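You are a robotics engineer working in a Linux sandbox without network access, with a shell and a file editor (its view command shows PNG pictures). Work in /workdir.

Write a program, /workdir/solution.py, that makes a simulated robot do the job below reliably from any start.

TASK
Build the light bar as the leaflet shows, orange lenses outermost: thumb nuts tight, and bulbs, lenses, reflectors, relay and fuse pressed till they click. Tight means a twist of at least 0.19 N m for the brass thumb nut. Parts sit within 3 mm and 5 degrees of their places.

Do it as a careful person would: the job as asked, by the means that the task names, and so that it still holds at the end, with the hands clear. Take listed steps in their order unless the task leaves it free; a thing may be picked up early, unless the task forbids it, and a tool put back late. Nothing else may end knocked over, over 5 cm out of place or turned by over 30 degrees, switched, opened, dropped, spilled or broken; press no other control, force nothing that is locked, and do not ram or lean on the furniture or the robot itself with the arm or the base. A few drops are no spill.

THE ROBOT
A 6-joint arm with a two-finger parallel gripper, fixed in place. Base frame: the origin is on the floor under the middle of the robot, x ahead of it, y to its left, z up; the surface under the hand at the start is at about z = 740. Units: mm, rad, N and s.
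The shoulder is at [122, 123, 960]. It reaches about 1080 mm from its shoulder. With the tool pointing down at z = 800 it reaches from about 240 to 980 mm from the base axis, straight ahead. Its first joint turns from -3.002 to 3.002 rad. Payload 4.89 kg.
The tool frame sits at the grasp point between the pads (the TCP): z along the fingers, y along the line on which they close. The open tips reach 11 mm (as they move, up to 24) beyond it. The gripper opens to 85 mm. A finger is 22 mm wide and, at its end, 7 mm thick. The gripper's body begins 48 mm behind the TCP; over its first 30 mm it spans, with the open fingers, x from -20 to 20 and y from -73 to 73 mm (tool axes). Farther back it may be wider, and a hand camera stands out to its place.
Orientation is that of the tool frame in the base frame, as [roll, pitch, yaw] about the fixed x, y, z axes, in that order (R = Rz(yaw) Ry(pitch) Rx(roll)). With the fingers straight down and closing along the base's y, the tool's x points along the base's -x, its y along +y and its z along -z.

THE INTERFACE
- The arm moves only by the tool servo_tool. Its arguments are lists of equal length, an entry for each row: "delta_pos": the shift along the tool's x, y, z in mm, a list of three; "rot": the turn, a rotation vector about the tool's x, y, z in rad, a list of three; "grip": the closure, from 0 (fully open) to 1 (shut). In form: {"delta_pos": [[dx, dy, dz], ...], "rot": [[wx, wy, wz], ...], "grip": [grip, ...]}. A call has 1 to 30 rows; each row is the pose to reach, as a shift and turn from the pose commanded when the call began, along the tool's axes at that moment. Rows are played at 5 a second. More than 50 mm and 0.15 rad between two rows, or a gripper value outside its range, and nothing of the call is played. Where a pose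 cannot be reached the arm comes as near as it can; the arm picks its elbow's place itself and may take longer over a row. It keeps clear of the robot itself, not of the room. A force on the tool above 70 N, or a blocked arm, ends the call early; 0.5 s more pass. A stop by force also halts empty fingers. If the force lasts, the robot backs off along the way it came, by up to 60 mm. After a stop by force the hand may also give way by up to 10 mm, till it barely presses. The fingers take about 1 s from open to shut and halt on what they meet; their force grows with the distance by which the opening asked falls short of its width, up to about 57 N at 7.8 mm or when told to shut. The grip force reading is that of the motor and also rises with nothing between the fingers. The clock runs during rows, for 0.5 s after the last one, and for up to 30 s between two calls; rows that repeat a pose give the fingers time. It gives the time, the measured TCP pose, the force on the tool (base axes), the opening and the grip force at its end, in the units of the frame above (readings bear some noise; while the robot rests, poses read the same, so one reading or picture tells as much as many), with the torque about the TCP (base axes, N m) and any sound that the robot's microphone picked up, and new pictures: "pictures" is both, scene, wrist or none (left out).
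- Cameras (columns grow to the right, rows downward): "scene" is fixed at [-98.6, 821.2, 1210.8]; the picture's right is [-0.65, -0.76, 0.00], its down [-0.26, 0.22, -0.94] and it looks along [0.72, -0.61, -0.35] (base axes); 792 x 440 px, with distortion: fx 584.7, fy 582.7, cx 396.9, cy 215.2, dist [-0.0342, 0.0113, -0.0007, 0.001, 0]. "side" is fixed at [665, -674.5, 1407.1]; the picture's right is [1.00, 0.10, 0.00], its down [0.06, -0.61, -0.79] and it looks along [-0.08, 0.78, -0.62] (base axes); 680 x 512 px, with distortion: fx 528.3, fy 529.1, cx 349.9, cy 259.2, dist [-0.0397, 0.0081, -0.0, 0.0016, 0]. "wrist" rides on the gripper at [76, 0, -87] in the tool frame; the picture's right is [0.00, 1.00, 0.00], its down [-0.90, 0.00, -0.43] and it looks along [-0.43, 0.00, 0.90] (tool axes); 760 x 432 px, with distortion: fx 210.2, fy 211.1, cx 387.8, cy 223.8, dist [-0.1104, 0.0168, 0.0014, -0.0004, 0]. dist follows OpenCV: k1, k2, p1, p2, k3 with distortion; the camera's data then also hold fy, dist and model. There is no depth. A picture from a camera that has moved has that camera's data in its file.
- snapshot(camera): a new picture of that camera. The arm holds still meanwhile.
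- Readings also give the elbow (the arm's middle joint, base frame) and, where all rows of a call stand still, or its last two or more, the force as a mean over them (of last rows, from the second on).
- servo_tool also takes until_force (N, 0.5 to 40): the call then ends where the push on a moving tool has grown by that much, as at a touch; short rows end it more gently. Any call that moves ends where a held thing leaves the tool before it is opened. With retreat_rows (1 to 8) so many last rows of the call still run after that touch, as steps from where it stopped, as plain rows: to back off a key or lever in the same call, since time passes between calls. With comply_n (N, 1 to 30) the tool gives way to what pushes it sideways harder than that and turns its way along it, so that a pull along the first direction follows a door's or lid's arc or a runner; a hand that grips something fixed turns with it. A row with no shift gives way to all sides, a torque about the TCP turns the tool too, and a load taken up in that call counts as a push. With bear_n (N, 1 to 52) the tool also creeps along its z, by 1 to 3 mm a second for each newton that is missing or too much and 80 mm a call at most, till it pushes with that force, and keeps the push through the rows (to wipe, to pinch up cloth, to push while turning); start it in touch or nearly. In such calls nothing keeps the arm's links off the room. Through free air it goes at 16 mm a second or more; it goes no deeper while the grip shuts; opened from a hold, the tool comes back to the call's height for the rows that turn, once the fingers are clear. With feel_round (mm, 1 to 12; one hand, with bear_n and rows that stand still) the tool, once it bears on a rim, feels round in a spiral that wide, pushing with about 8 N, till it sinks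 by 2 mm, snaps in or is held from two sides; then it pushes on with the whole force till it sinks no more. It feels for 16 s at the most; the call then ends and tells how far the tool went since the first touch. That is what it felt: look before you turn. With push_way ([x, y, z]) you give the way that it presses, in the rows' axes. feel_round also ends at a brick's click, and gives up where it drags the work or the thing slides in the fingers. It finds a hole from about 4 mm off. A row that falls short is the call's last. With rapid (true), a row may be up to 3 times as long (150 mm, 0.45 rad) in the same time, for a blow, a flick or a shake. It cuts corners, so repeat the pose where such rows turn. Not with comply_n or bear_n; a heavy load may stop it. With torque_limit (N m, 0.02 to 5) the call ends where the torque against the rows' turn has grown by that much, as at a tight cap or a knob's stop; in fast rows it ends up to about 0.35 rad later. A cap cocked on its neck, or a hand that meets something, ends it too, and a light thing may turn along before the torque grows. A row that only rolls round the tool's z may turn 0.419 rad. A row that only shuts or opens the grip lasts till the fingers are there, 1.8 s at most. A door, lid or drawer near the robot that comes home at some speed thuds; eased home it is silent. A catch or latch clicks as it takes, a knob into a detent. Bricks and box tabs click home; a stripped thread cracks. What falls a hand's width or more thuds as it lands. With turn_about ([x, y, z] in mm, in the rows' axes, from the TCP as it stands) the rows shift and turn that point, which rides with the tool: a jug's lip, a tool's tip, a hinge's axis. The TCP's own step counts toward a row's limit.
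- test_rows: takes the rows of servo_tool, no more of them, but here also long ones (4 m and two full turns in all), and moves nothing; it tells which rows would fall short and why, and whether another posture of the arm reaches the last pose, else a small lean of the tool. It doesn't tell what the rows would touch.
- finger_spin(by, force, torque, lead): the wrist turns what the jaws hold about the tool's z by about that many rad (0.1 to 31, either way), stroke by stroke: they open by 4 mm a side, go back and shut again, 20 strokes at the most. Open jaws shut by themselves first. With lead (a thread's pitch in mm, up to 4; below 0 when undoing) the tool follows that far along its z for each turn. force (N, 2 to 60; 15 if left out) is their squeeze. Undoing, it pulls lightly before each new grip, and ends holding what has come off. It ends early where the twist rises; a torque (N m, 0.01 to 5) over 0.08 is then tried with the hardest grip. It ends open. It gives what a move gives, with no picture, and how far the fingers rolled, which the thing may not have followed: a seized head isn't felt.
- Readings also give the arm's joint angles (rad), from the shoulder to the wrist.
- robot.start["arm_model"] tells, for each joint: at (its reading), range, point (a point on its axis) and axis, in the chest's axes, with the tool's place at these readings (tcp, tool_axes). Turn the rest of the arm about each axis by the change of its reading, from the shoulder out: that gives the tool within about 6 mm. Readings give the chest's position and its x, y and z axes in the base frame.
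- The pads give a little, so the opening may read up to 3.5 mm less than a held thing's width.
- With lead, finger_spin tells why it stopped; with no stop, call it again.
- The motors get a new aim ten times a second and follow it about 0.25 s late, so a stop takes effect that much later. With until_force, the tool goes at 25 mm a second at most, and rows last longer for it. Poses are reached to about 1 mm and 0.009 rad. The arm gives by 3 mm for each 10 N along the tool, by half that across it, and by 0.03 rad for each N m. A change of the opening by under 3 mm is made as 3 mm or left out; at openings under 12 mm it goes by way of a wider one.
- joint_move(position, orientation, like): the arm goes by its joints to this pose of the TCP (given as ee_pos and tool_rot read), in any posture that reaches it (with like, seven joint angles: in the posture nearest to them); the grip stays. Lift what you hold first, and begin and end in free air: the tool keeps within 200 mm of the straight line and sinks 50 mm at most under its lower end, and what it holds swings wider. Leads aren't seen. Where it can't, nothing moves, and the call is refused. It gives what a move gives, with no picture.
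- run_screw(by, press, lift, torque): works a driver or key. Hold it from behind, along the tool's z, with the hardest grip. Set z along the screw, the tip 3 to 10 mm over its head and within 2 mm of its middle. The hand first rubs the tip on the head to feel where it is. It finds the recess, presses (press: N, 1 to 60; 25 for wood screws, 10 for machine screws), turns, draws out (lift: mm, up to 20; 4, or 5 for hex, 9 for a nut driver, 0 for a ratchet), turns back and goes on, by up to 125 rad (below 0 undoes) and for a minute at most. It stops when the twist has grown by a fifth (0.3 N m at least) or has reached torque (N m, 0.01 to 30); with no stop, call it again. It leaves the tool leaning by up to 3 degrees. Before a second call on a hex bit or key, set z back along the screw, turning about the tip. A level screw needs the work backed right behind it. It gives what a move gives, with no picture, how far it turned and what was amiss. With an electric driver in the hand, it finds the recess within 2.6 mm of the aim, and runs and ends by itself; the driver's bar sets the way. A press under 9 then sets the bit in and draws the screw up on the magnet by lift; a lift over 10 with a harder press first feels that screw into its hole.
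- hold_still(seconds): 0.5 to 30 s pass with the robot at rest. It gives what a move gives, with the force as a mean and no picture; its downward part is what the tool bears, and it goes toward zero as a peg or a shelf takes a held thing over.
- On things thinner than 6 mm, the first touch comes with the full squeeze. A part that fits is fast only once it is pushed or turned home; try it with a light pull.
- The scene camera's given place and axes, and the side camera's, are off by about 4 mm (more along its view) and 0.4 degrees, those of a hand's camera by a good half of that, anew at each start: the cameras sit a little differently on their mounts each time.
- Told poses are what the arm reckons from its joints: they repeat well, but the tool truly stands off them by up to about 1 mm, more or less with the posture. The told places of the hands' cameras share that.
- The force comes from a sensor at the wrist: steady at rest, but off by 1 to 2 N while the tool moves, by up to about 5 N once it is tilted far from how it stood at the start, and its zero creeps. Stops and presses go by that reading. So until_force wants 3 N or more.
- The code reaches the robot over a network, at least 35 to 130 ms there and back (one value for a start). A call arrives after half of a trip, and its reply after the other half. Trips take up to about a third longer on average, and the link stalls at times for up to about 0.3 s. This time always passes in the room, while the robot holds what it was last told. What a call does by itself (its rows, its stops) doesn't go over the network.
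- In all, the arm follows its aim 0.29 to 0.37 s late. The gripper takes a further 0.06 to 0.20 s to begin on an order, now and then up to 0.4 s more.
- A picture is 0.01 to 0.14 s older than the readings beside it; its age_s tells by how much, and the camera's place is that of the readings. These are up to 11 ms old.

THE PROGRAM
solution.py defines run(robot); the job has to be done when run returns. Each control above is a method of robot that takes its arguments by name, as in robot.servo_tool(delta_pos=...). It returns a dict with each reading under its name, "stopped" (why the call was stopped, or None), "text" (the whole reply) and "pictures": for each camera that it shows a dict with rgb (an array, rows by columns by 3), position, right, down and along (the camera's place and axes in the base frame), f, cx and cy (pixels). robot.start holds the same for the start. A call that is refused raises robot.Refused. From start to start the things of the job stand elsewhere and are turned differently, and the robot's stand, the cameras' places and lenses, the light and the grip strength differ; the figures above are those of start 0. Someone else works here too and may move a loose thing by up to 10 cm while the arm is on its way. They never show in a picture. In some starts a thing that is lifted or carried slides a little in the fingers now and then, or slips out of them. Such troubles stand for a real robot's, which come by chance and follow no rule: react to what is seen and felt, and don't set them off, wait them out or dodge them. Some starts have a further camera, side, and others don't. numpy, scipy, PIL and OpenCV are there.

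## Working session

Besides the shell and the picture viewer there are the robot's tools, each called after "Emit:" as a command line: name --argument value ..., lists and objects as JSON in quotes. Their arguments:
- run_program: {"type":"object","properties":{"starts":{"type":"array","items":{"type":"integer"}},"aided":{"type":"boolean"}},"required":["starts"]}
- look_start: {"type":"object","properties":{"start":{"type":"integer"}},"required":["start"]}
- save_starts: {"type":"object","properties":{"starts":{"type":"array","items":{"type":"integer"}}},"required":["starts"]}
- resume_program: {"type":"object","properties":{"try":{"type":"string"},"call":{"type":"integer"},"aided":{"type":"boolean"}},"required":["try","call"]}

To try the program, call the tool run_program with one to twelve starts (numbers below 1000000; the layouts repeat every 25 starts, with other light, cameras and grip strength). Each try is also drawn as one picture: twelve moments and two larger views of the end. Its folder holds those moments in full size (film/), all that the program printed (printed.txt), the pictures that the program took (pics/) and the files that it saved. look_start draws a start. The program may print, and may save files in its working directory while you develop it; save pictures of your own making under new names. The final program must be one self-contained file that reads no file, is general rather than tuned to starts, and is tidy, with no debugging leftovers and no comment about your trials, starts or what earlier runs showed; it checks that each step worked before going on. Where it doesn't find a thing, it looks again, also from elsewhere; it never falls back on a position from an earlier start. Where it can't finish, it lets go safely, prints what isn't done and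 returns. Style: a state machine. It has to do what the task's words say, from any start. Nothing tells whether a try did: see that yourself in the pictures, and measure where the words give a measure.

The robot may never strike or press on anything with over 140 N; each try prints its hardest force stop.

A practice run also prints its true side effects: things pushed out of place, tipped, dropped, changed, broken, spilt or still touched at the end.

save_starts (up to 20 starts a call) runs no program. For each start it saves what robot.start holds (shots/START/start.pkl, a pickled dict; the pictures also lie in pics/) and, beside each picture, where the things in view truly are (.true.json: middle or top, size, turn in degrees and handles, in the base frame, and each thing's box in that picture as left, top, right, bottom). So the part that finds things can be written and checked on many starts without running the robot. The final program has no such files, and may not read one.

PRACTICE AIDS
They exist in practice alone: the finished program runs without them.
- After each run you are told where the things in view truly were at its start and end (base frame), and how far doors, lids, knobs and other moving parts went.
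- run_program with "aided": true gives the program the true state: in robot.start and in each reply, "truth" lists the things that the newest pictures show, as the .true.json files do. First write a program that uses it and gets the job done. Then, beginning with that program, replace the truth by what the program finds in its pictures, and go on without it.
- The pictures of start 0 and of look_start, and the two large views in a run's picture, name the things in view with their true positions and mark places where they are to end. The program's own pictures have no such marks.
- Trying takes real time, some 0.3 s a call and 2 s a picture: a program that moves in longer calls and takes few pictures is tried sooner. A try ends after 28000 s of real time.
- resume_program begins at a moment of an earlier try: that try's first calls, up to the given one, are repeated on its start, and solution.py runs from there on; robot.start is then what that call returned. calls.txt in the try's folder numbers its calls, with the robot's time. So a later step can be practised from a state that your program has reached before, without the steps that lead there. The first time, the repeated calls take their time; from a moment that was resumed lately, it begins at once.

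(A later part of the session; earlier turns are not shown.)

View /workdir/v/a.png

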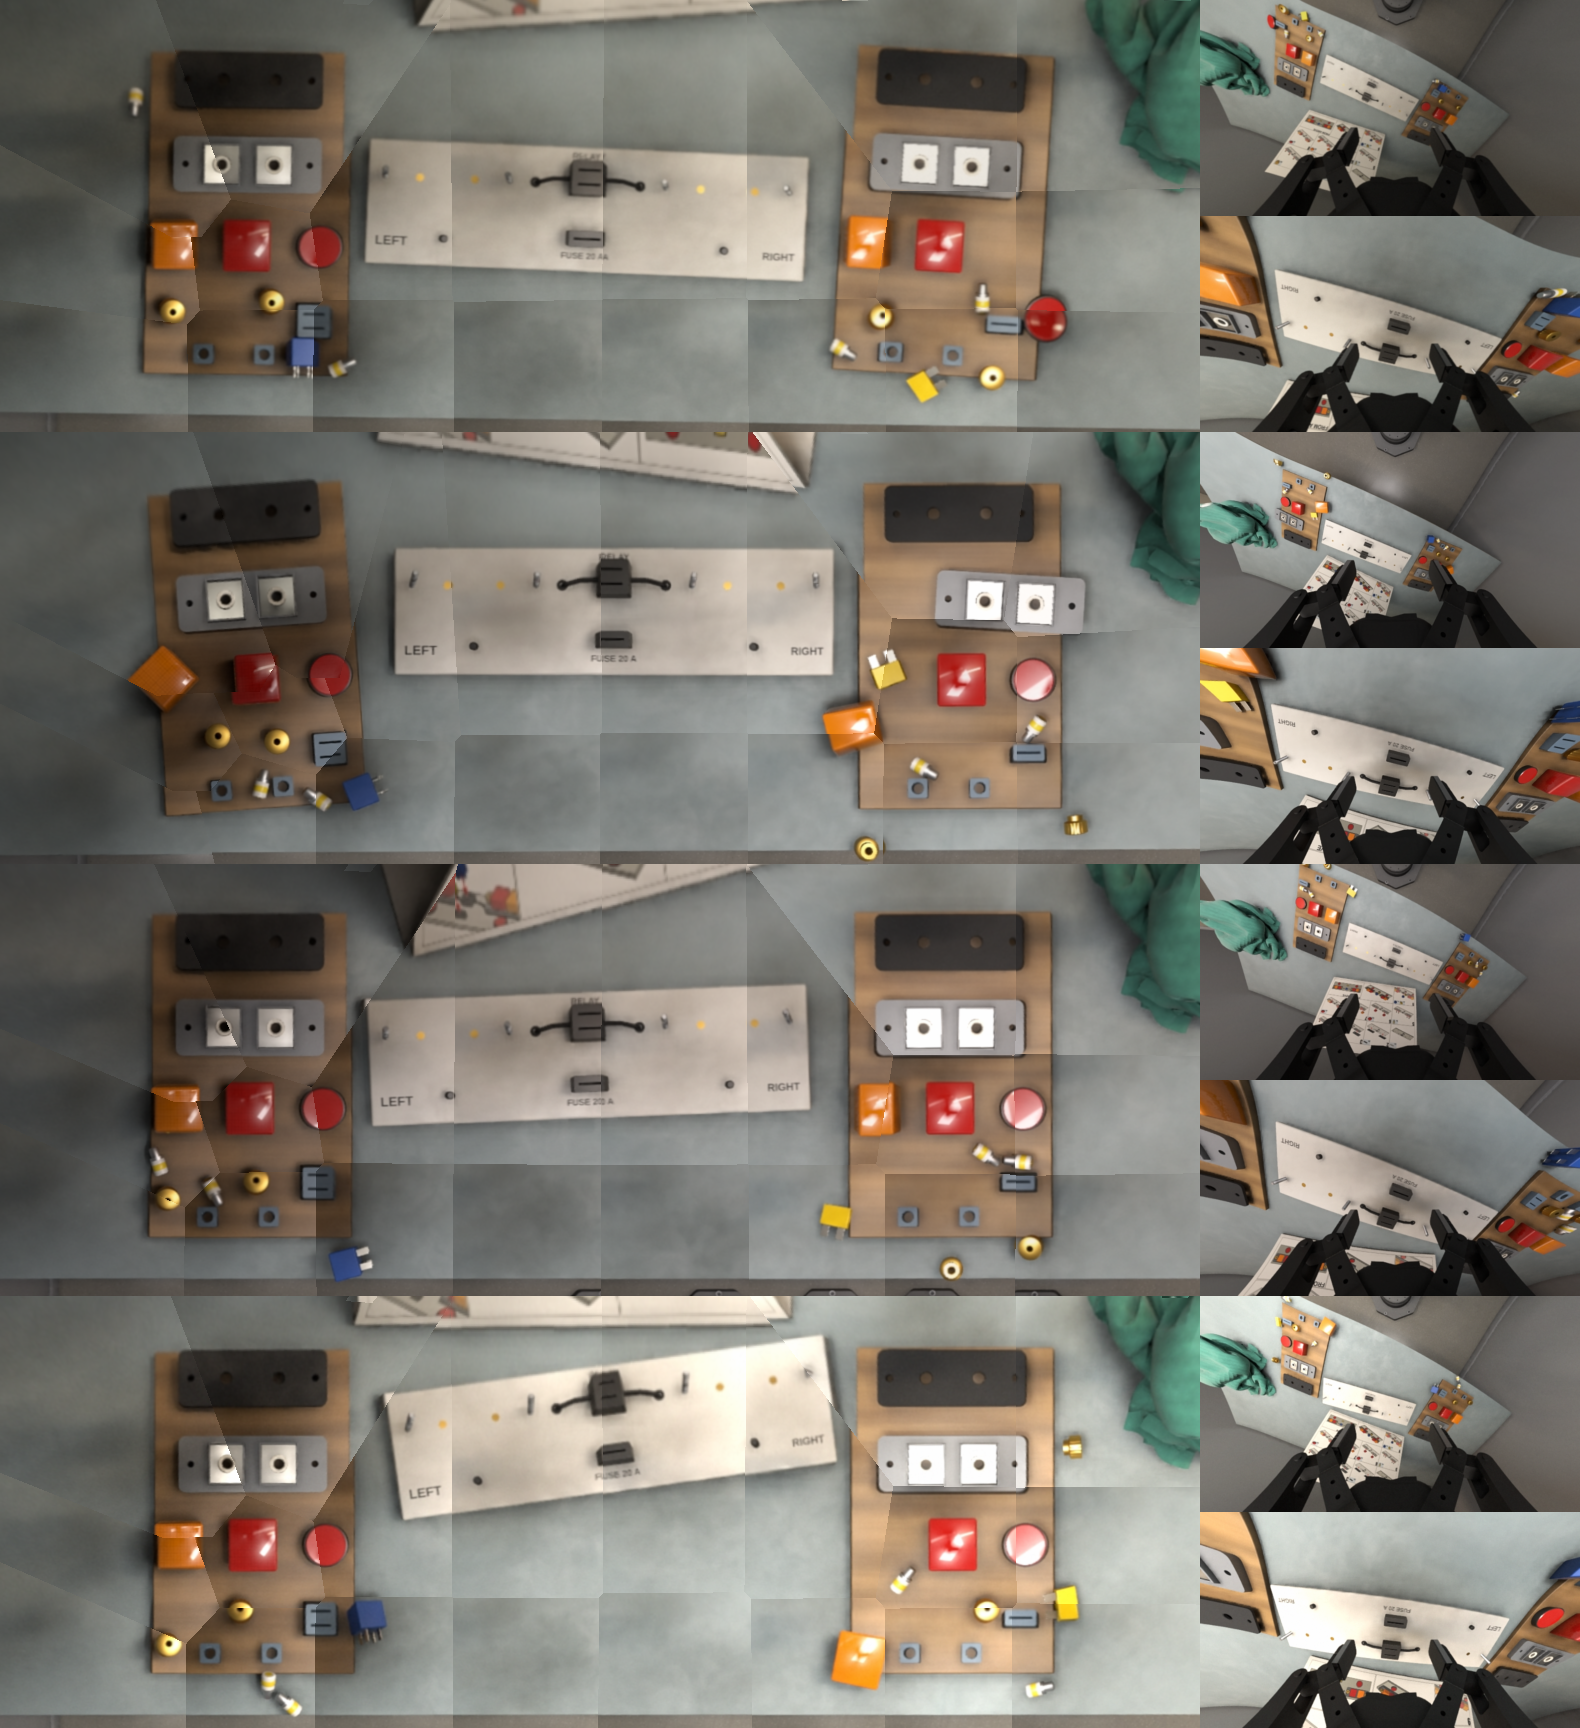

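Emit:
run_program --starts '[4,5,6,7,8,9,10,11,12,13,14,15]' --aided true

```text
start 4: the program ran to its end; ended at 59 s after 30 calls; force stops 0; side effects: none; picture: runs/006_start4/film.png
truly, at the start (base frame, mm): white light bar middle [815.0, 211.0, 760.0], turned -87.0 degrees; black gasket middle [929.0, 585.0, 759.0], turned -86.0 degrees; grey lamp back middle [848.0, 544.0, 756.0], turned 87.0 degrees; black gasket middle [925.0, -135.0, 759.0], turned -90.0 degrees; grey lamp back middle [840.0, -135.0, 757.0], turned -90.0 degrees; brass thumb nut middle [663.0, 646.0, 758.0], turned -139.0 degrees; led bulb middle [614.0, 617.0, 747.0], turned 52.0 degrees; brass thumb nut middle [697.0, 580.0, 758.0], turned -86.0 degrees; led bulb middle [611.0, 537.0, 747.0], turned -177.0 degrees; orange lens middle [747.0, 641.0, 763.0], turned 37.0 degrees; red lens middle [764.0, 573.0, 763.0], turned -86.0 degrees; round reflector middle [769.0, 500.0, 754.0], turned -86.0 degrees; blue relay middle [660.0, 471.0, 763.0], turned -93.0 degrees; brass thumb nut middle [878.0, -244.0, 750.0], turned 17.0 degrees; led bulb middle [748.0, -210.0, 756.0], turned -107.0 degrees; brass thumb nut middle [696.0, -173.0, 758.0], turned 71.0 degrees
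truly, at the end (base frame, mm): white light bar middle [815.0, 211.0, 760.0], turned -87.0 degrees; black gasket middle [929.0, 585.0, 759.0], turned -86.0 degrees; grey lamp back middle [848.0, 544.0, 756.0], turned 87.0 degrees; black gasket middle [925.0, -135.0, 759.0], turned -90.0 degrees; grey lamp back middle [840.0, -135.0, 757.0], turned -90.0 degrees; brass thumb nut middle [663.0, 646.0, 758.0], turned -139.0 degrees; led bulb middle [614.0, 617.0, 747.0], turned 52.0 degrees; brass thumb nut middle [697.0, 580.0, 758.0], turned -86.0 degrees; led bulb middle [611.0, 537.0, 747.0], turned -177.0 degrees; orange lens middle [747.0, 641.0, 763.0], turned 37.0 degrees; red lens middle [764.0, 573.0, 763.0], turned -86.0 degrees; round reflector middle [769.0, 500.0, 754.0], turned -86.0 degrees; blue relay middle [660.0, 471.0, 763.0], turned -93.0 degrees; brass thumb nut middle [878.0, -244.0, 750.0], turned 17.0 degrees; led bulb middle [748.0, -210.0, 756.0], turned -107.0 degrees; brass thumb nut middle [696.0, -173.0, 758.0], turned 71.0 degrees

start 5: the program ran to its end; ended at 62 s after 30 calls; force stops 0; side effects: none; picture: runs/006_start5/film.png
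truly, at the start (base frame, mm): white light bar middle [613.0, 488.0, 760.0], turned -45.0 degrees; black gasket middle [398.0, 777.0, 759.0], turned -43.0 degrees; grey lamp back middle [340.0, 715.0, 757.0], turned -43.0 degrees; black gasket middle [901.0, 267.0, 759.0], turned -49.0 degrees; grey lamp back middle [836.0, 211.0, 756.0], turned -49.0 degrees; brass thumb nut middle [103.0, 655.0, 749.0], turned 136.0 degrees; led bulb middle [180.0, 606.0, 763.0], turned -43.0 degrees; brass thumb nut middle [231.0, 616.0, 758.0], turned -43.0 degrees; led bulb middle [186.0, 652.0, 756.0], turned -75.0 degrees; orange lens middle [206.0, 710.0, 763.0], turned 89.0 degrees; red lens middle [285.0, 656.0, 763.0], turned -43.0 degrees; round reflector middle [338.0, 606.0, 754.0], turned -43.0 degrees; blue relay middle [304.0, 867.0, 754.0], turned 111.0 degrees; brass thumb nut middle [714.0, 236.0, 758.0], turned -71.0 degrees; led bulb middle [721.0, 183.0, 756.0], turned 33.0 degrees; brass thumb nut middle [750.0, 8.0, 758.0], turned -16.0 degrees
truly, at the end (base frame, mm): white light bar middle [613.0, 488.0, 760.0], turned -45.0 degrees; black gasket middle [398.0, 777.0, 759.0], turned -43.0 degrees; grey lamp back middle [340.0, 715.0, 757.0], turned -43.0 degrees; black gasket middle [901.0, 267.0, 759.0], turned -49.0 degrees; grey lamp back middle [836.0, 211.0, 756.0], turned -49.0 degrees; brass thumb nut middle [103.0, 655.0, 749.0], turned 136.0 degrees; led bulb middle [180.0, 606.0, 763.0], turned -43.0 degrees; brass thumb nut middle [231.0, 616.0, 758.0], turned -43.0 degrees; led bulb middle [186.0, 652.0, 756.0], turned -75.0 degrees; orange lens middle [206.0, 710.0, 763.0], turned 89.0 degrees; red lens middle [285.0, 656.0, 763.0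], turned -43.0 degrees; round reflector middle [338.0, 606.0, 754.0], turned -43.0 degrees; blue relay middle [304.0, 867.0, 754.0], turned 111.0 degrees; brass thumb nut middle [714.0, 236.0, 758.0], turned -71.0 degrees; led bulb middle [721.0, 183.0, 756.0], turned 33.0 degrees; brass thumb nut middle [750.0, 8.0, 758.0], turned -16.0 degrees

start 6: the program ran to its end; ended at 65 s after 30 calls; force stops 0; side effects: none; picture: runs/006_start6/film.png
truly, at the start (base frame, mm): white light bar middle [651.0, 368.0, 760.0], turned -91.0 degrees; black gasket middle [775.0, 715.0, 759.0], turned -90.0 degrees; grey lamp back middle [690.0, 715.0, 756.0], turned -90.0 degrees; black gasket middle [783.0, 11.0, 759.0], turned -93.0 degrees; grey lamp back middle [712.0, -14.0, 756.0], turned 87.0 degrees; brass thumb nut middle [543.0, 789.0, 758.0], turned -90.0 degrees; led bulb middle [489.0, 788.0, 756.0], turned 71.0 degrees; brass thumb nut middle [551.0, 697.0, 758.0], turned -128.0 degrees; led bulb middle [466.0, 694.0, 747.0], turned -165.0 degrees; orange lens middle [603.0, 826.0, 761.0], turned 19.0 degrees; red lens middle [609.0, 715.0, 763.0], turned -90.0 degrees; round reflector middle [609.0, 642.0, 754.0], turned -90.0 degrees; blue relay middle [493.0, 656.0, 763.0], turned 174.0 degrees; brass thumb nut middle [555.0, 97.0, 758.0], turned -93.0 degrees; led bulb middle [532.0, -3.0, 756.0], turned -15.0 degrees; brass thumb nut middle [552.0, 35.0, 758.0], turned -93.0 degrees
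truly, at the end (base frame, mm): white light bar middle [651.0, 368.0, 760.0], turned -91.0 degrees; black gasket middle [775.0, 715.0, 759.0], turned -90.0 degrees; grey lamp back middle [690.0, 715.0, 756.0], turned -90.0 degrees; black gasket middle [783.0, 11.0, 759.0], turned -93.0 degrees; grey lamp back middle [712.0, -14.0, 756.0], turned 87.0 degrees; brass thumb nut middle [543.0, 789.0, 758.0], turned -90.0 degrees; led bulb middle [489.0, 788.0, 756.0], turned 71.0 degrees; brass thumb nut middle [551.0, 697.0, 758.0], turned -128.0 degrees; led bulb middle [466.0, 694.0, 747.0], turned -165.0 degrees; orange lens middle [603.0, 826.0, 761.0], turned 19.0 degrees; red lens middle [609.0, 715.0, 763.0], turned -90.0 degrees; round reflector middle [609.0, 642.0, 754.0], turned -90.0 degrees; blue relay middle [493.0, 656.0, 763.0], turned 174.0 degrees; brass thumb nut middle [555.0, 97.0, 758.0], turned -93.0 degrees; led bulb middle [532.0, -3.0, 756.0], turned -15.0 degrees; brass thumb nut middle [552.0, 35.0, 758.0], turned -93.0 degrees

start 7: the program ran to its end; ended at 60 s after 30 calls; force stops 0; side effects: none; picture: runs/006_start7/film.png
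truly, at the start (base frame, mm): white light bar middle [736.0, 172.0, 760.0], turned -89.0 degrees; black gasket middle [825.0, 515.0, 759.0], turned -90.0 degrees; grey lamp back middle [740.0, 515.0, 756.0], turned -90.0 degrees; black gasket middle [825.0, -185.0, 759.0], turned -90.0 degrees; grey lamp back middle [740.0, -185.0, 757.0], turned -90.0 degrees; brass thumb nut middle [594.0, 571.0, 758.0], turned -145.0 degrees; led bulb middle [545.0, 608.0, 756.0], turned -13.0 degrees; brass thumb nut middle [593.0, 527.0, 758.0], turned -90.0 degrees; led bulb middle [502.0, 526.0, 747.0], turned 170.0 degrees; orange lens middle [659.0, 588.0, 763.0], turned -90.0 degrees; red lens middle [659.0, 515.0, 763.0], turned -90.0 degrees; round reflector middle [659.0, 442.0, 754.0], turned -90.0 degrees; blue relay middle [585.0, 447.0, 768.0], turned -90.0 degrees; brass thumb nut middle [772.0, -307.0, 752.0], turned -7.0 degrees; led bulb middle [488.0, -162.0, 747.0], turned 9.0 degrees; brass thumb nut middle [593.0, -173.0, 758.0], turned -90.0 degrees
truly, at the end (base frame, mm): white light bar middle [736.0, 172.0, 760.0], turned -89.0 degrees; black gasket middle [825.0, 515.0, 759.0], turned -90.0 degrees; grey lamp back middle [740.0, 515.0, 756.0], turned -90.0 degrees; black gasket middle [825.0, -185.0, 759.0], turned -90.0 degrees; grey lamp back middle [740.0, -185.0, 757.0], turned -90.0 degrees; brass thumb nut middle [594.0, 571.0, 758.0], turned -145.0 degrees; led bulb middle [545.0, 608.0, 756.0], turned -13.0 degrees; brass thumb nut middle [593.0, 527.0, 758.0], turned -90.0 degrees; led bulb middle [502.0, 526.0, 747.0], turned 170.0 degrees; orange lens middle [659.0, 588.0, 763.0], turned -90.0 degrees; red lens middle [659.0, 515.0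, 763.0], turned -90.0 degrees; round reflector middle [659.0, 442.0, 754.0], turned -90.0 degrees; blue relay middle [585.0, 447.0, 768.0], turned -90.0 degrees; brass thumb nut middle [772.0, -307.0, 752.0], turned -7.0 degrees; led bulb middle [488.0, -162.0, 747.0], turned 9.0 degrees; brass thumb nut middle [593.0, -173.0, 758.0], turned -90.0 degrees

start 8: the program ran to its end; ended at 66 s after 30 calls; force stops 0; side effects: none; picture: runs/006_start8/film.png
truly, at the start (base frame, mm): white light bar middle [564.0, 457.0, 760.0], turned -46.0 degrees; black gasket middle [396.0, 771.0, 759.0], turned -45.0 degrees; grey lamp back middle [336.0, 711.0, 757.0], turned -45.0 degrees; black gasket middle [891.0, 276.0, 759.0], turned -45.0 degrees; grey lamp back middle [831.0, 216.0, 757.0], turned -45.0 degrees; brass thumb nut middle [267.0, 447.0, 749.0], turned -34.0 degrees; led bulb middle [189.0, 581.0, 756.0], turned -97.0 degrees; brass thumb nut middle [223.0, 615.0, 758.0], turned -45.0 degrees; led bulb middle [233.0, 552.0, 756.0], turned -61.0 degrees; orange lens middle [166.0, 664.0, 763.0], turned -38.0 degrees; red lens middle [279.0, 653.0, 763.0], turned -45.0 degrees; round reflector middle [320.0, 602.0, 754.0], turned -63.0 degrees; blue relay middle [209.0, 726.0, 763.0], turned 151.0 degrees; brass thumb nut middle [670.0, 173.0, 758.0], turned -86.0 degrees; led bulb middle [655.0, 39.0, 747.0], turned -120.0 degrees; brass thumb nut middle [718.0, 120.0, 758.0], turned -45.0 degrees
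truly, at the end (base frame, mm): white light bar middle [564.0, 457.0, 760.0], turned -46.0 degrees; black gasket middle [396.0, 771.0, 759.0], turned -45.0 degrees; grey lamp back middle [336.0, 711.0, 757.0], turned -45.0 degrees; black gasket middle [891.0, 276.0, 759.0], turned -45.0 degrees; grey lamp back middle [831.0, 216.0, 757.0], turned -45.0 degrees; brass thumb nut middle [267.0, 447.0, 749.0], turned -34.0 degrees; led bulb middle [189.0, 581.0, 756.0], turned -97.0 degrees; brass thumb nut middle [223.0, 615.0, 758.0], turned -45.0 degrees; led bulb middle [233.0, 552.0, 756.0], turned -61.0 degrees; orange lens middle [166.0, 664.0, 763.0], turned -38.0 degrees; red lens middle [279.0, 653.0, 763.0], turned -45.0 degrees; round reflector middle [320.0, 602.0, 754.0], turned -63.0 degrees; blue relay middle [209.0, 726.0, 763.0], turned 151.0 degrees; brass thumb nut middle [670.0, 173.0, 758.0], turned -86.0 degrees; led bulb middle [655.0, 39.0, 747.0], turned -120.0 degrees; brass thumb nut middle [718.0, 120.0, 758.0], turned -45.0 degrees

start 9: the program ran to its end; ended at 63 s after 30 calls; force stops 0; side effects: none; picture: runs/006_start9/film.png
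truly, at the start (base frame, mm): white light bar middle [792.0, 211.0, 760.0], turned -96.0 degrees; black gasket middle [925.0, 565.0, 759.0], turned -90.0 degrees; grey lamp back middle [840.0, 565.0, 757.0], turned -90.0 degrees; black gasket middle [925.0, -135.0, 759.0], turned -90.0 degrees; grey lamp back middle [840.0, -135.0, 756.0], turned -90.0 degrees; brass thumb nut middle [643.0, 652.0, 758.0], turned 4.0 degrees; led bulb middle [617.0, 539.0, 747.0], turned 157.0 degrees; brass thumb nut middle [704.0, 582.0, 758.0], turned -37.0 degrees; led bulb middle [648.0, 583.0, 756.0], turned 91.0 degrees; orange lens middle [714.0, 676.0, 761.0], turned 61.0 degrees; red lens middle [776.0, 569.0, 763.0], turned 1.0 degrees; round reflector middle [759.0, 492.0, 754.0], turned -90.0 degrees; blue relay middle [649.0, 441.0, 758.0], turned -115.0 degrees; brass thumb nut middle [693.0, -61.0, 758.0], turned -90.0 degrees; led bulb middle [669.0, -189.0, 756.0], turned -25.0 degrees; brass thumb nut middle [738.0, -187.0, 758.0], turned 155.0 degrees
truly, at the end (base frame, mm): white light bar middle [792.0, 211.0, 760.0], turned -96.0 degrees; black gasket middle [925.0, 565.0, 759.0], turned -90.0 degrees; grey lamp back middle [840.0, 565.0, 757.0], turned -90.0 degrees; black gasket middle [925.0, -135.0, 759.0], turned -90.0 degrees; grey lamp back middle [840.0, -135.0, 756.0], turned -90.0 degrees; brass thumb nut middle [643.0, 652.0, 758.0], turned 4.0 degrees; led bulb middle [617.0, 539.0, 747.0], turned 157.0 degrees; brass thumb nut middle [704.0, 582.0, 758.0], turned -37.0 degrees; led bulb middle [648.0, 583.0, 756.0], turned 91.0 degrees; orange lens middle [714.0, 676.0, 761.0], turned 61.0 degrees; red lens middle [776.0, 569.0, 763.0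], turned 1.0 degrees; round reflector middle [759.0, 492.0, 754.0], turned -90.0 degrees; blue relay middle [649.0, 441.0, 758.0], turned -115.0 degrees; brass thumb nut middle [693.0, -61.0, 758.0], turned -90.0 degrees; led bulb middle [669.0, -189.0, 756.0], turned -25.0 degrees; brass thumb nut middle [738.0, -187.0, 758.0], turned 155.0 degrees

start 10: the program ran to its end; ended at 63 s after 30 calls; force stops 0; side effects: none; picture: runs/006_start10/film.png
truly, at the start (base frame, mm): white light bar middle [775.0, 315.0, 760.0], turned -90.0 degrees; black gasket middle [867.0, 674.0, 759.0], turned -90.0 degrees; grey lamp back middle [782.0, 674.0, 756.0], turned -90.0 degrees; black gasket middle [875.0, -35.0, 759.0], turned -90.0 degrees; grey lamp back middle [790.0, -35.0, 757.0], turned -90.0 degrees; brass thumb nut middle [623.0, 767.0, 758.0], turned 16.0 degrees; led bulb middle [579.0, 684.0, 756.0], turned -15.0 degrees; brass thumb nut middle [635.0, 687.0, 758.0], turned -90.0 degrees; led bulb middle [575.0, 602.0, 756.0], turned -74.0 degrees; orange lens middle [702.0, 748.0, 763.0], turned -90.0 degrees; red lens middle [701.0, 675.0, 763.0], turned -90.0 degrees; round reflector middle [701.0, 602.0, 754.0], turned -90.0 degrees; blue relay middle [627.0, 607.0, 768.0], turned -90.0 degrees; brass thumb nut middle [571.0, -15.0, 750.0], turned 90.0 degrees; led bulb middle [602.0, 40.0, 756.0], turned 76.0 degrees; brass thumb nut middle [643.0, -23.0, 758.0], turned -90.0 degrees
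truly, at the end (base frame, mm): white light bar middle [775.0, 315.0, 760.0], turned -90.0 degrees; black gasket middle [867.0, 674.0, 759.0], turned -90.0 degrees; grey lamp back middle [782.0, 674.0, 756.0], turned -90.0 degrees; black gasket middle [875.0, -35.0, 759.0], turned -90.0 degrees; grey lamp back middle [790.0, -35.0, 757.0], turned -90.0 degrees; brass thumb nut middle [623.0, 767.0, 758.0], turned 16.0 degrees; led bulb middle [579.0, 684.0, 756.0], turned -15.0 degrees; brass thumb nut middle [635.0, 687.0, 758.0], turned -90.0 degrees; led bulb middle [575.0, 602.0, 756.0], turned -74.0 degrees; orange lens middle [702.0, 748.0, 763.0], turned -90.0 degrees; red lens middle [701.0, 675.0, 763.0], turned -90.0 degrees; round reflector middle [701.0, 602.0, 754.0], turned -90.0 degrees; blue relay middle [627.0, 607.0, 768.0], turned -90.0 degrees; brass thumb nut middle [571.0, -15.0, 750.0], turned 90.0 degrees; led bulb middle [602.0, 40.0, 756.0], turned 76.0 degrees; brass thumb nut middle [643.0, -23.0, 758.0], turned -90.0 degrees

start 11: the program ran to its end; ended at 58 s after 30 calls; force stops 0; side effects: none; picture: runs/006_start11/film.png
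truly, at the start (base frame, mm): white light bar middle [755.0, 270.0, 760.0], turned -96.0 degrees; black gasket middle [825.0, 615.0, 759.0], turned -90.0 degrees; grey lamp back middle [740.0, 615.0, 756.0], turned -90.0 degrees; black gasket middle [823.0, -81.0, 759.0], turned -89.0 degrees; grey lamp back middle [738.0, -83.0, 756.0], turned -89.0 degrees; brass thumb nut middle [566.0, 686.0, 758.0], turned -151.0 degrees; led bulb middle [510.0, 717.0, 747.0], turned -158.0 degrees; brass thumb nut middle [593.0, 627.0, 758.0], turned -90.0 degrees; led bulb middle [551.0, 596.0, 763.0], turned -90.0 degrees; orange lens middle [659.0, 688.0, 763.0], turned -90.0 degrees; red lens middle [659.0, 615.0, 763.0], turned -90.0 degrees; round reflector middle [659.0, 542.0, 754.0], turned -90.0 degrees; blue relay middle [536.0, 542.0, 763.0], turned -173.0 degrees; brass thumb nut middle [540.0, -80.0, 758.0], turned -45.0 degrees; led bulb middle [539.0, -11.0, 756.0], turned 14.0 degrees; brass thumb nut middle [535.0, -173.0, 758.0], turned 163.0 degrees
truly, at the end (base frame, mm): white light bar middle [755.0, 270.0, 760.0], turned -96.0 degrees; black gasket middle [825.0, 615.0, 759.0], turned -90.0 degrees; grey lamp back middle [740.0, 615.0, 756.0], turned -90.0 degrees; black gasket middle [823.0, -81.0, 759.0], turned -89.0 degrees; grey lamp back middle [738.0, -83.0, 756.0], turned -89.0 degrees; brass thumb nut middle [566.0, 686.0, 758.0], turned -151.0 degrees; led bulb middle [510.0, 717.0, 747.0], turned -158.0 degrees; brass thumb nut middle [593.0, 627.0, 758.0], turned -90.0 degrees; led bulb middle [551.0, 596.0, 763.0], turned -90.0 degrees; orange lens middle [659.0, 688.0, 763.0], turned -90.0 degrees; red lens middle [659.0, 615.0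, 763.0], turned -90.0 degrees; round reflector middle [659.0, 542.0, 754.0], turned -90.0 degrees; blue relay middle [536.0, 542.0, 763.0], turned -173.0 degrees; brass thumb nut middle [540.0, -80.0, 758.0], turned -45.0 degrees; led bulb middle [539.0, -11.0, 756.0], turned 14.0 degrees; brass thumb nut middle [535.0, -173.0, 758.0], turned 163.0 degrees

start 12: the program ran to its end; ended at 64 s after 30 calls; force stops 0; side effects: none; picture: runs/006_start12/film.png
truly, at the start (base frame, mm): white light bar middle [687.0, 203.0, 760.0], turned -120.0 degrees; black gasket middle [825.0, 556.0, 759.0], turned -91.0 degrees; grey lamp back middle [740.0, 557.0, 756.0], turned -91.0 degrees; black gasket middle [825.0, -135.0, 759.0], turned -90.0 degrees; grey lamp back middle [740.0, -135.0, 757.0], turned -90.0 degrees; brass thumb nut middle [568.0, 657.0, 758.0], turned 66.0 degrees; led bulb middle [512.0, 507.0, 747.0], turned 165.0 degrees; brass thumb nut middle [593.0, 571.0, 758.0], turned -91.0 degrees; led bulb middle [554.0, 522.0, 756.0], turned -179.0 degrees; orange lens middle [660.0, 631.0, 763.0], turned -91.0 degrees; red lens middle [659.0, 558.0, 763.0], turned -91.0 degrees; round reflector middle [661.0, 497.0, 754.0], turned 90.0 degrees; blue relay middle [538.0, 471.0, 763.0], turned -179.0 degrees; brass thumb nut middle [628.0, -70.0, 758.0], turned -165.0 degrees; led bulb middle [610.0, -162.0, 756.0], turned 131.0 degrees; brass thumb nut middle [600.0, -309.0, 749.0], turned 149.0 degrees
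truly, at the end (base frame, mm): white light bar middle [687.0, 203.0, 760.0], turned -120.0 degrees; black gasket middle [825.0, 556.0, 759.0], turned -91.0 degrees; grey lamp back middle [740.0, 557.0, 756.0], turned -91.0 degrees; black gasket middle [825.0, -135.0, 759.0], turned -90.0 degrees; grey lamp back middle [740.0, -135.0, 757.0], turned -90.0 degrees; brass thumb nut middle [568.0, 657.0, 758.0], turned 66.0 degrees; led bulb middle [512.0, 507.0, 747.0], turned 165.0 degrees; brass thumb nut middle [593.0, 571.0, 758.0], turned -91.0 degrees; led bulb middle [554.0, 522.0, 756.0], turned -179.0 degrees; orange lens middle [660.0, 631.0, 763.0], turned -91.0 degrees; red lens middle [659.0, 558.0, 763.0], turned -91.0 degrees; round reflector middle [661.0, 497.0, 754.0], turned 90.0 degrees; blue relay middle [538.0, 471.0, 763.0], turned -179.0 degrees; brass thumb nut middle [628.0, -70.0, 758.0], turned -165.0 degrees; led bulb middle [610.0, -162.0, 756.0], turned 131.0 degrees; brass thumb nut middle [600.0, -309.0, 749.0], turned 149.0 degrees

start 13: the program ran to its end; ended at 62 s after 30 calls; force stops 0; side effects: none; picture: runs/006_start13/film.png
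truly, at the start (base frame, mm): white light bar middle [717.0, 221.0, 760.0], turned -101.0 degrees; black gasket middle [825.0, 565.0, 759.0], turned -90.0 degrees; grey lamp back middle [740.0, 565.0, 756.0], turned -90.0 degrees; black gasket middle [825.0, -135.0, 759.0], turned -90.0 degrees; grey lamp back middle [740.0, -135.0, 756.0], turned -90.0 degrees; brass thumb nut middle [593.0, 639.0, 758.0], turned -90.0 degrees; led bulb middle [547.0, 474.0, 756.0], turned -150.0 degrees; brass thumb nut middle [602.0, 551.0, 758.0], turned -19.0 degrees; led bulb middle [539.0, 653.0, 756.0], turned 91.0 degrees; orange lens middle [671.0, 664.0, 763.0], turned -15.0 degrees; red lens middle [667.0, 558.0, 763.0], turned 118.0 degrees; round reflector middle [659.0, 492.0, 754.0], turned -90.0 degrees; blue relay middle [808.0, 694.0, 754.0], turned 101.0 degrees; brass thumb nut middle [593.0, -61.0, 758.0], turned -90.0 degrees; led bulb middle [557.0, -191.0, 756.0], turned 19.0 degrees; brass thumb nut middle [608.0, -143.0, 758.0], turned -6.0 degrees
truly, at the end (base frame, mm): white light bar middle [717.0, 221.0, 760.0], turned -101.0 degrees; black gasket middle [825.0, 565.0, 759.0], turned -90.0 degrees; grey lamp back middle [740.0, 565.0, 756.0], turned -90.0 degrees; black gasket middle [825.0, -135.0, 759.0], turned -90.0 degrees; grey lamp back middle [740.0, -135.0, 756.0], turned -90.0 degrees; brass thumb nut middle [593.0, 639.0, 758.0], turned -90.0 degrees; led bulb middle [547.0, 474.0, 756.0], turned -150.0 degrees; brass thumb nut middle [602.0, 551.0, 758.0], turned -19.0 degrees; led bulb middle [539.0, 653.0, 756.0], turned 91.0 degrees; orange lens middle [671.0, 664.0, 763.0], turned -15.0 degrees; red lens middle [667.0, 558.0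, 763.0], turned 118.0 degrees; round reflector middle [659.0, 492.0, 754.0], turned -90.0 degrees; blue relay middle [808.0, 694.0, 754.0], turned 101.0 degrees; brass thumb nut middle [593.0, -61.0, 758.0], turned -90.0 degrees; led bulb middle [557.0, -191.0, 756.0], turned 19.0 degrees; brass thumb nut middle [608.0, -143.0, 758.0], turned -6.0 degrees

start 14: the program ran to its end; ended at 61 s after 30 calls; force stops 0; side effects: none; picture: runs/006_start14/film.png
truly, at the start (base frame, mm): white light bar middle [788.0, 223.0, 760.0], turned -87.0 degrees; black gasket middle [875.0, 565.0, 759.0], turned -90.0 degrees; grey lamp back middle [790.0, 565.0, 757.0], turned -90.0 degrees; black gasket middle [875.0, -135.0, 759.0], turned -90.0 degrees; grey lamp back middle [790.0, -135.0, 757.0], turned -90.0 degrees; brass thumb nut middle [599.0, 688.0, 752.0], turned 179.0 degrees; led bulb middle [618.0, 618.0, 756.0], turned -170.0 degrees; brass thumb nut middle [645.0, 559.0, 758.0], turned 43.0 degrees; led bulb middle [788.0, 680.0, 747.0], turned 97.0 degrees; orange lens middle [709.0, 638.0, 763.0], turned -90.0 degrees; red lens middle [709.0, 565.0, 763.0], turned -90.0 degrees; round reflector middle [709.0, 492.0, 754.0], turned -90.0 degrees; blue relay middle [641.0, 434.0, 754.0], turned -116.0 degrees; brass thumb nut middle [650.0, -82.0, 758.0], turned -162.0 degrees; led bulb middle [569.0, -130.0, 747.0], turned -161.0 degrees; brass thumb nut middle [591.0, 1.0, 749.0], turned 90.0 degrees
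truly, at the end (base frame, mm): white light bar middle [788.0, 223.0, 760.0], turned -87.0 degrees; black gasket middle [875.0, 565.0, 759.0], turned -90.0 degrees; grey lamp back middle [790.0, 565.0, 757.0], turned -90.0 degrees; black gasket middle [875.0, -135.0, 759.0], turned -90.0 degrees; grey lamp back middle [790.0, -135.0, 757.0], turned -90.0 degrees; brass thumb nut middle [599.0, 688.0, 752.0], turned 179.0 degrees; led bulb middle [618.0, 618.0, 756.0], turned -170.0 degrees; brass thumb nut middle [645.0, 559.0, 758.0], turned 43.0 degrees; led bulb middle [788.0, 680.0, 747.0], turned 97.0 degrees; orange lens middle [709.0, 638.0, 763.0], turned -90.0 degrees; red lens middle [709.0, 565.0, 763.0], turned -90.0 degrees; round reflector middle [709.0, 492.0, 754.0], turned -90.0 degrees; blue relay middle [641.0, 434.0, 754.0], turned -116.0 degrees; brass thumb nut middle [650.0, -82.0, 758.0], turned -162.0 degrees; led bulb middle [569.0, -130.0, 747.0], turned -161.0 degrees; brass thumb nut middle [591.0, 1.0, 749.0], turned 90.0 degrees

start 15: the program ran to its end; ended at 65 s after 30 calls; force stops 0; side effects: none; picture: runs/006_start15/film.png
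truly, at the start (base frame, mm): white light bar middle [659.0, 264.0, 760.0], turned -91.0 degrees; black gasket middle [784.0, 622.0, 759.0], turned -89.0 degrees; grey lamp back middle [699.0, 620.0, 756.0], turned -89.0 degrees; black gasket middle [781.0, -93.0, 759.0], turned -94.0 degrees; grey lamp back middle [696.0, -88.0, 757.0], turned -94.0 degrees; brass thumb nut middle [550.0, 690.0, 758.0], turned -89.0 degrees; led bulb middle [541.0, 482.0, 747.0], turned 44.0 degrees; brass thumb nut middle [552.0, 628.0, 758.0], turned -89.0 degrees; led bulb middle [514.0, 699.0, 756.0], turned -85.0 degrees; orange lens middle [616.0, 691.0, 763.0], turned -89.0 degrees; red lens middle [618.0, 618.0, 763.0], turned -89.0 degrees; round reflector middle [620.0, 545.0, 754.0], turned -89.0 degrees; blue relay middle [497.0, 568.0, 763.0], turned 151.0 degrees; brass thumb nut middle [463.0, -178.0, 752.0], turned 13.0 degrees; led bulb middle [718.0, -205.0, 747.0], turned -36.0 degrees; brass thumb nut middle [609.0, -20.0, 758.0], turned -28.0 degrees
truly, at the end (base frame, mm): white light bar middle [659.0, 264.0, 760.0], turned -91.0 degrees; black gasket middle [784.0, 622.0, 759.0], turned -89.0 degrees; grey lamp back middle [699.0, 620.0, 756.0], turned -89.0 degrees; black gasket middle [781.0, -93.0, 759.0], turned -94.0 degrees; grey lamp back middle [696.0, -88.0, 757.0], turned -94.0 degrees; brass thumb nut middle [550.0, 690.0, 758.0], turned -89.0 degrees; led bulb middle [541.0, 482.0, 747.0], turned 44.0 degrees; brass thumb nut middle [552.0, 628.0, 758.0], turned -89.0 degrees; led bulb middle [514.0, 699.0, 756.0], turned -85.0 degrees; orange lens middle [616.0, 691.0, 763.0], turned -89.0 degrees; red lens middle [618.0, 618.0, 763.0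], turned -89.0 degrees; round reflector middle [620.0, 545.0, 754.0], turned -89.0 degrees; blue relay middle [497.0, 568.0, 763.0], turned 151.0 degrees; brass thumb nut middle [463.0, -178.0, 752.0], turned 13.0 degrees; led bulb middle [718.0, -205.0, 747.0], turned -36.0 degrees; brass thumb nut middle [609.0, -20.0, 758.0], turned -28.0 degrees
```

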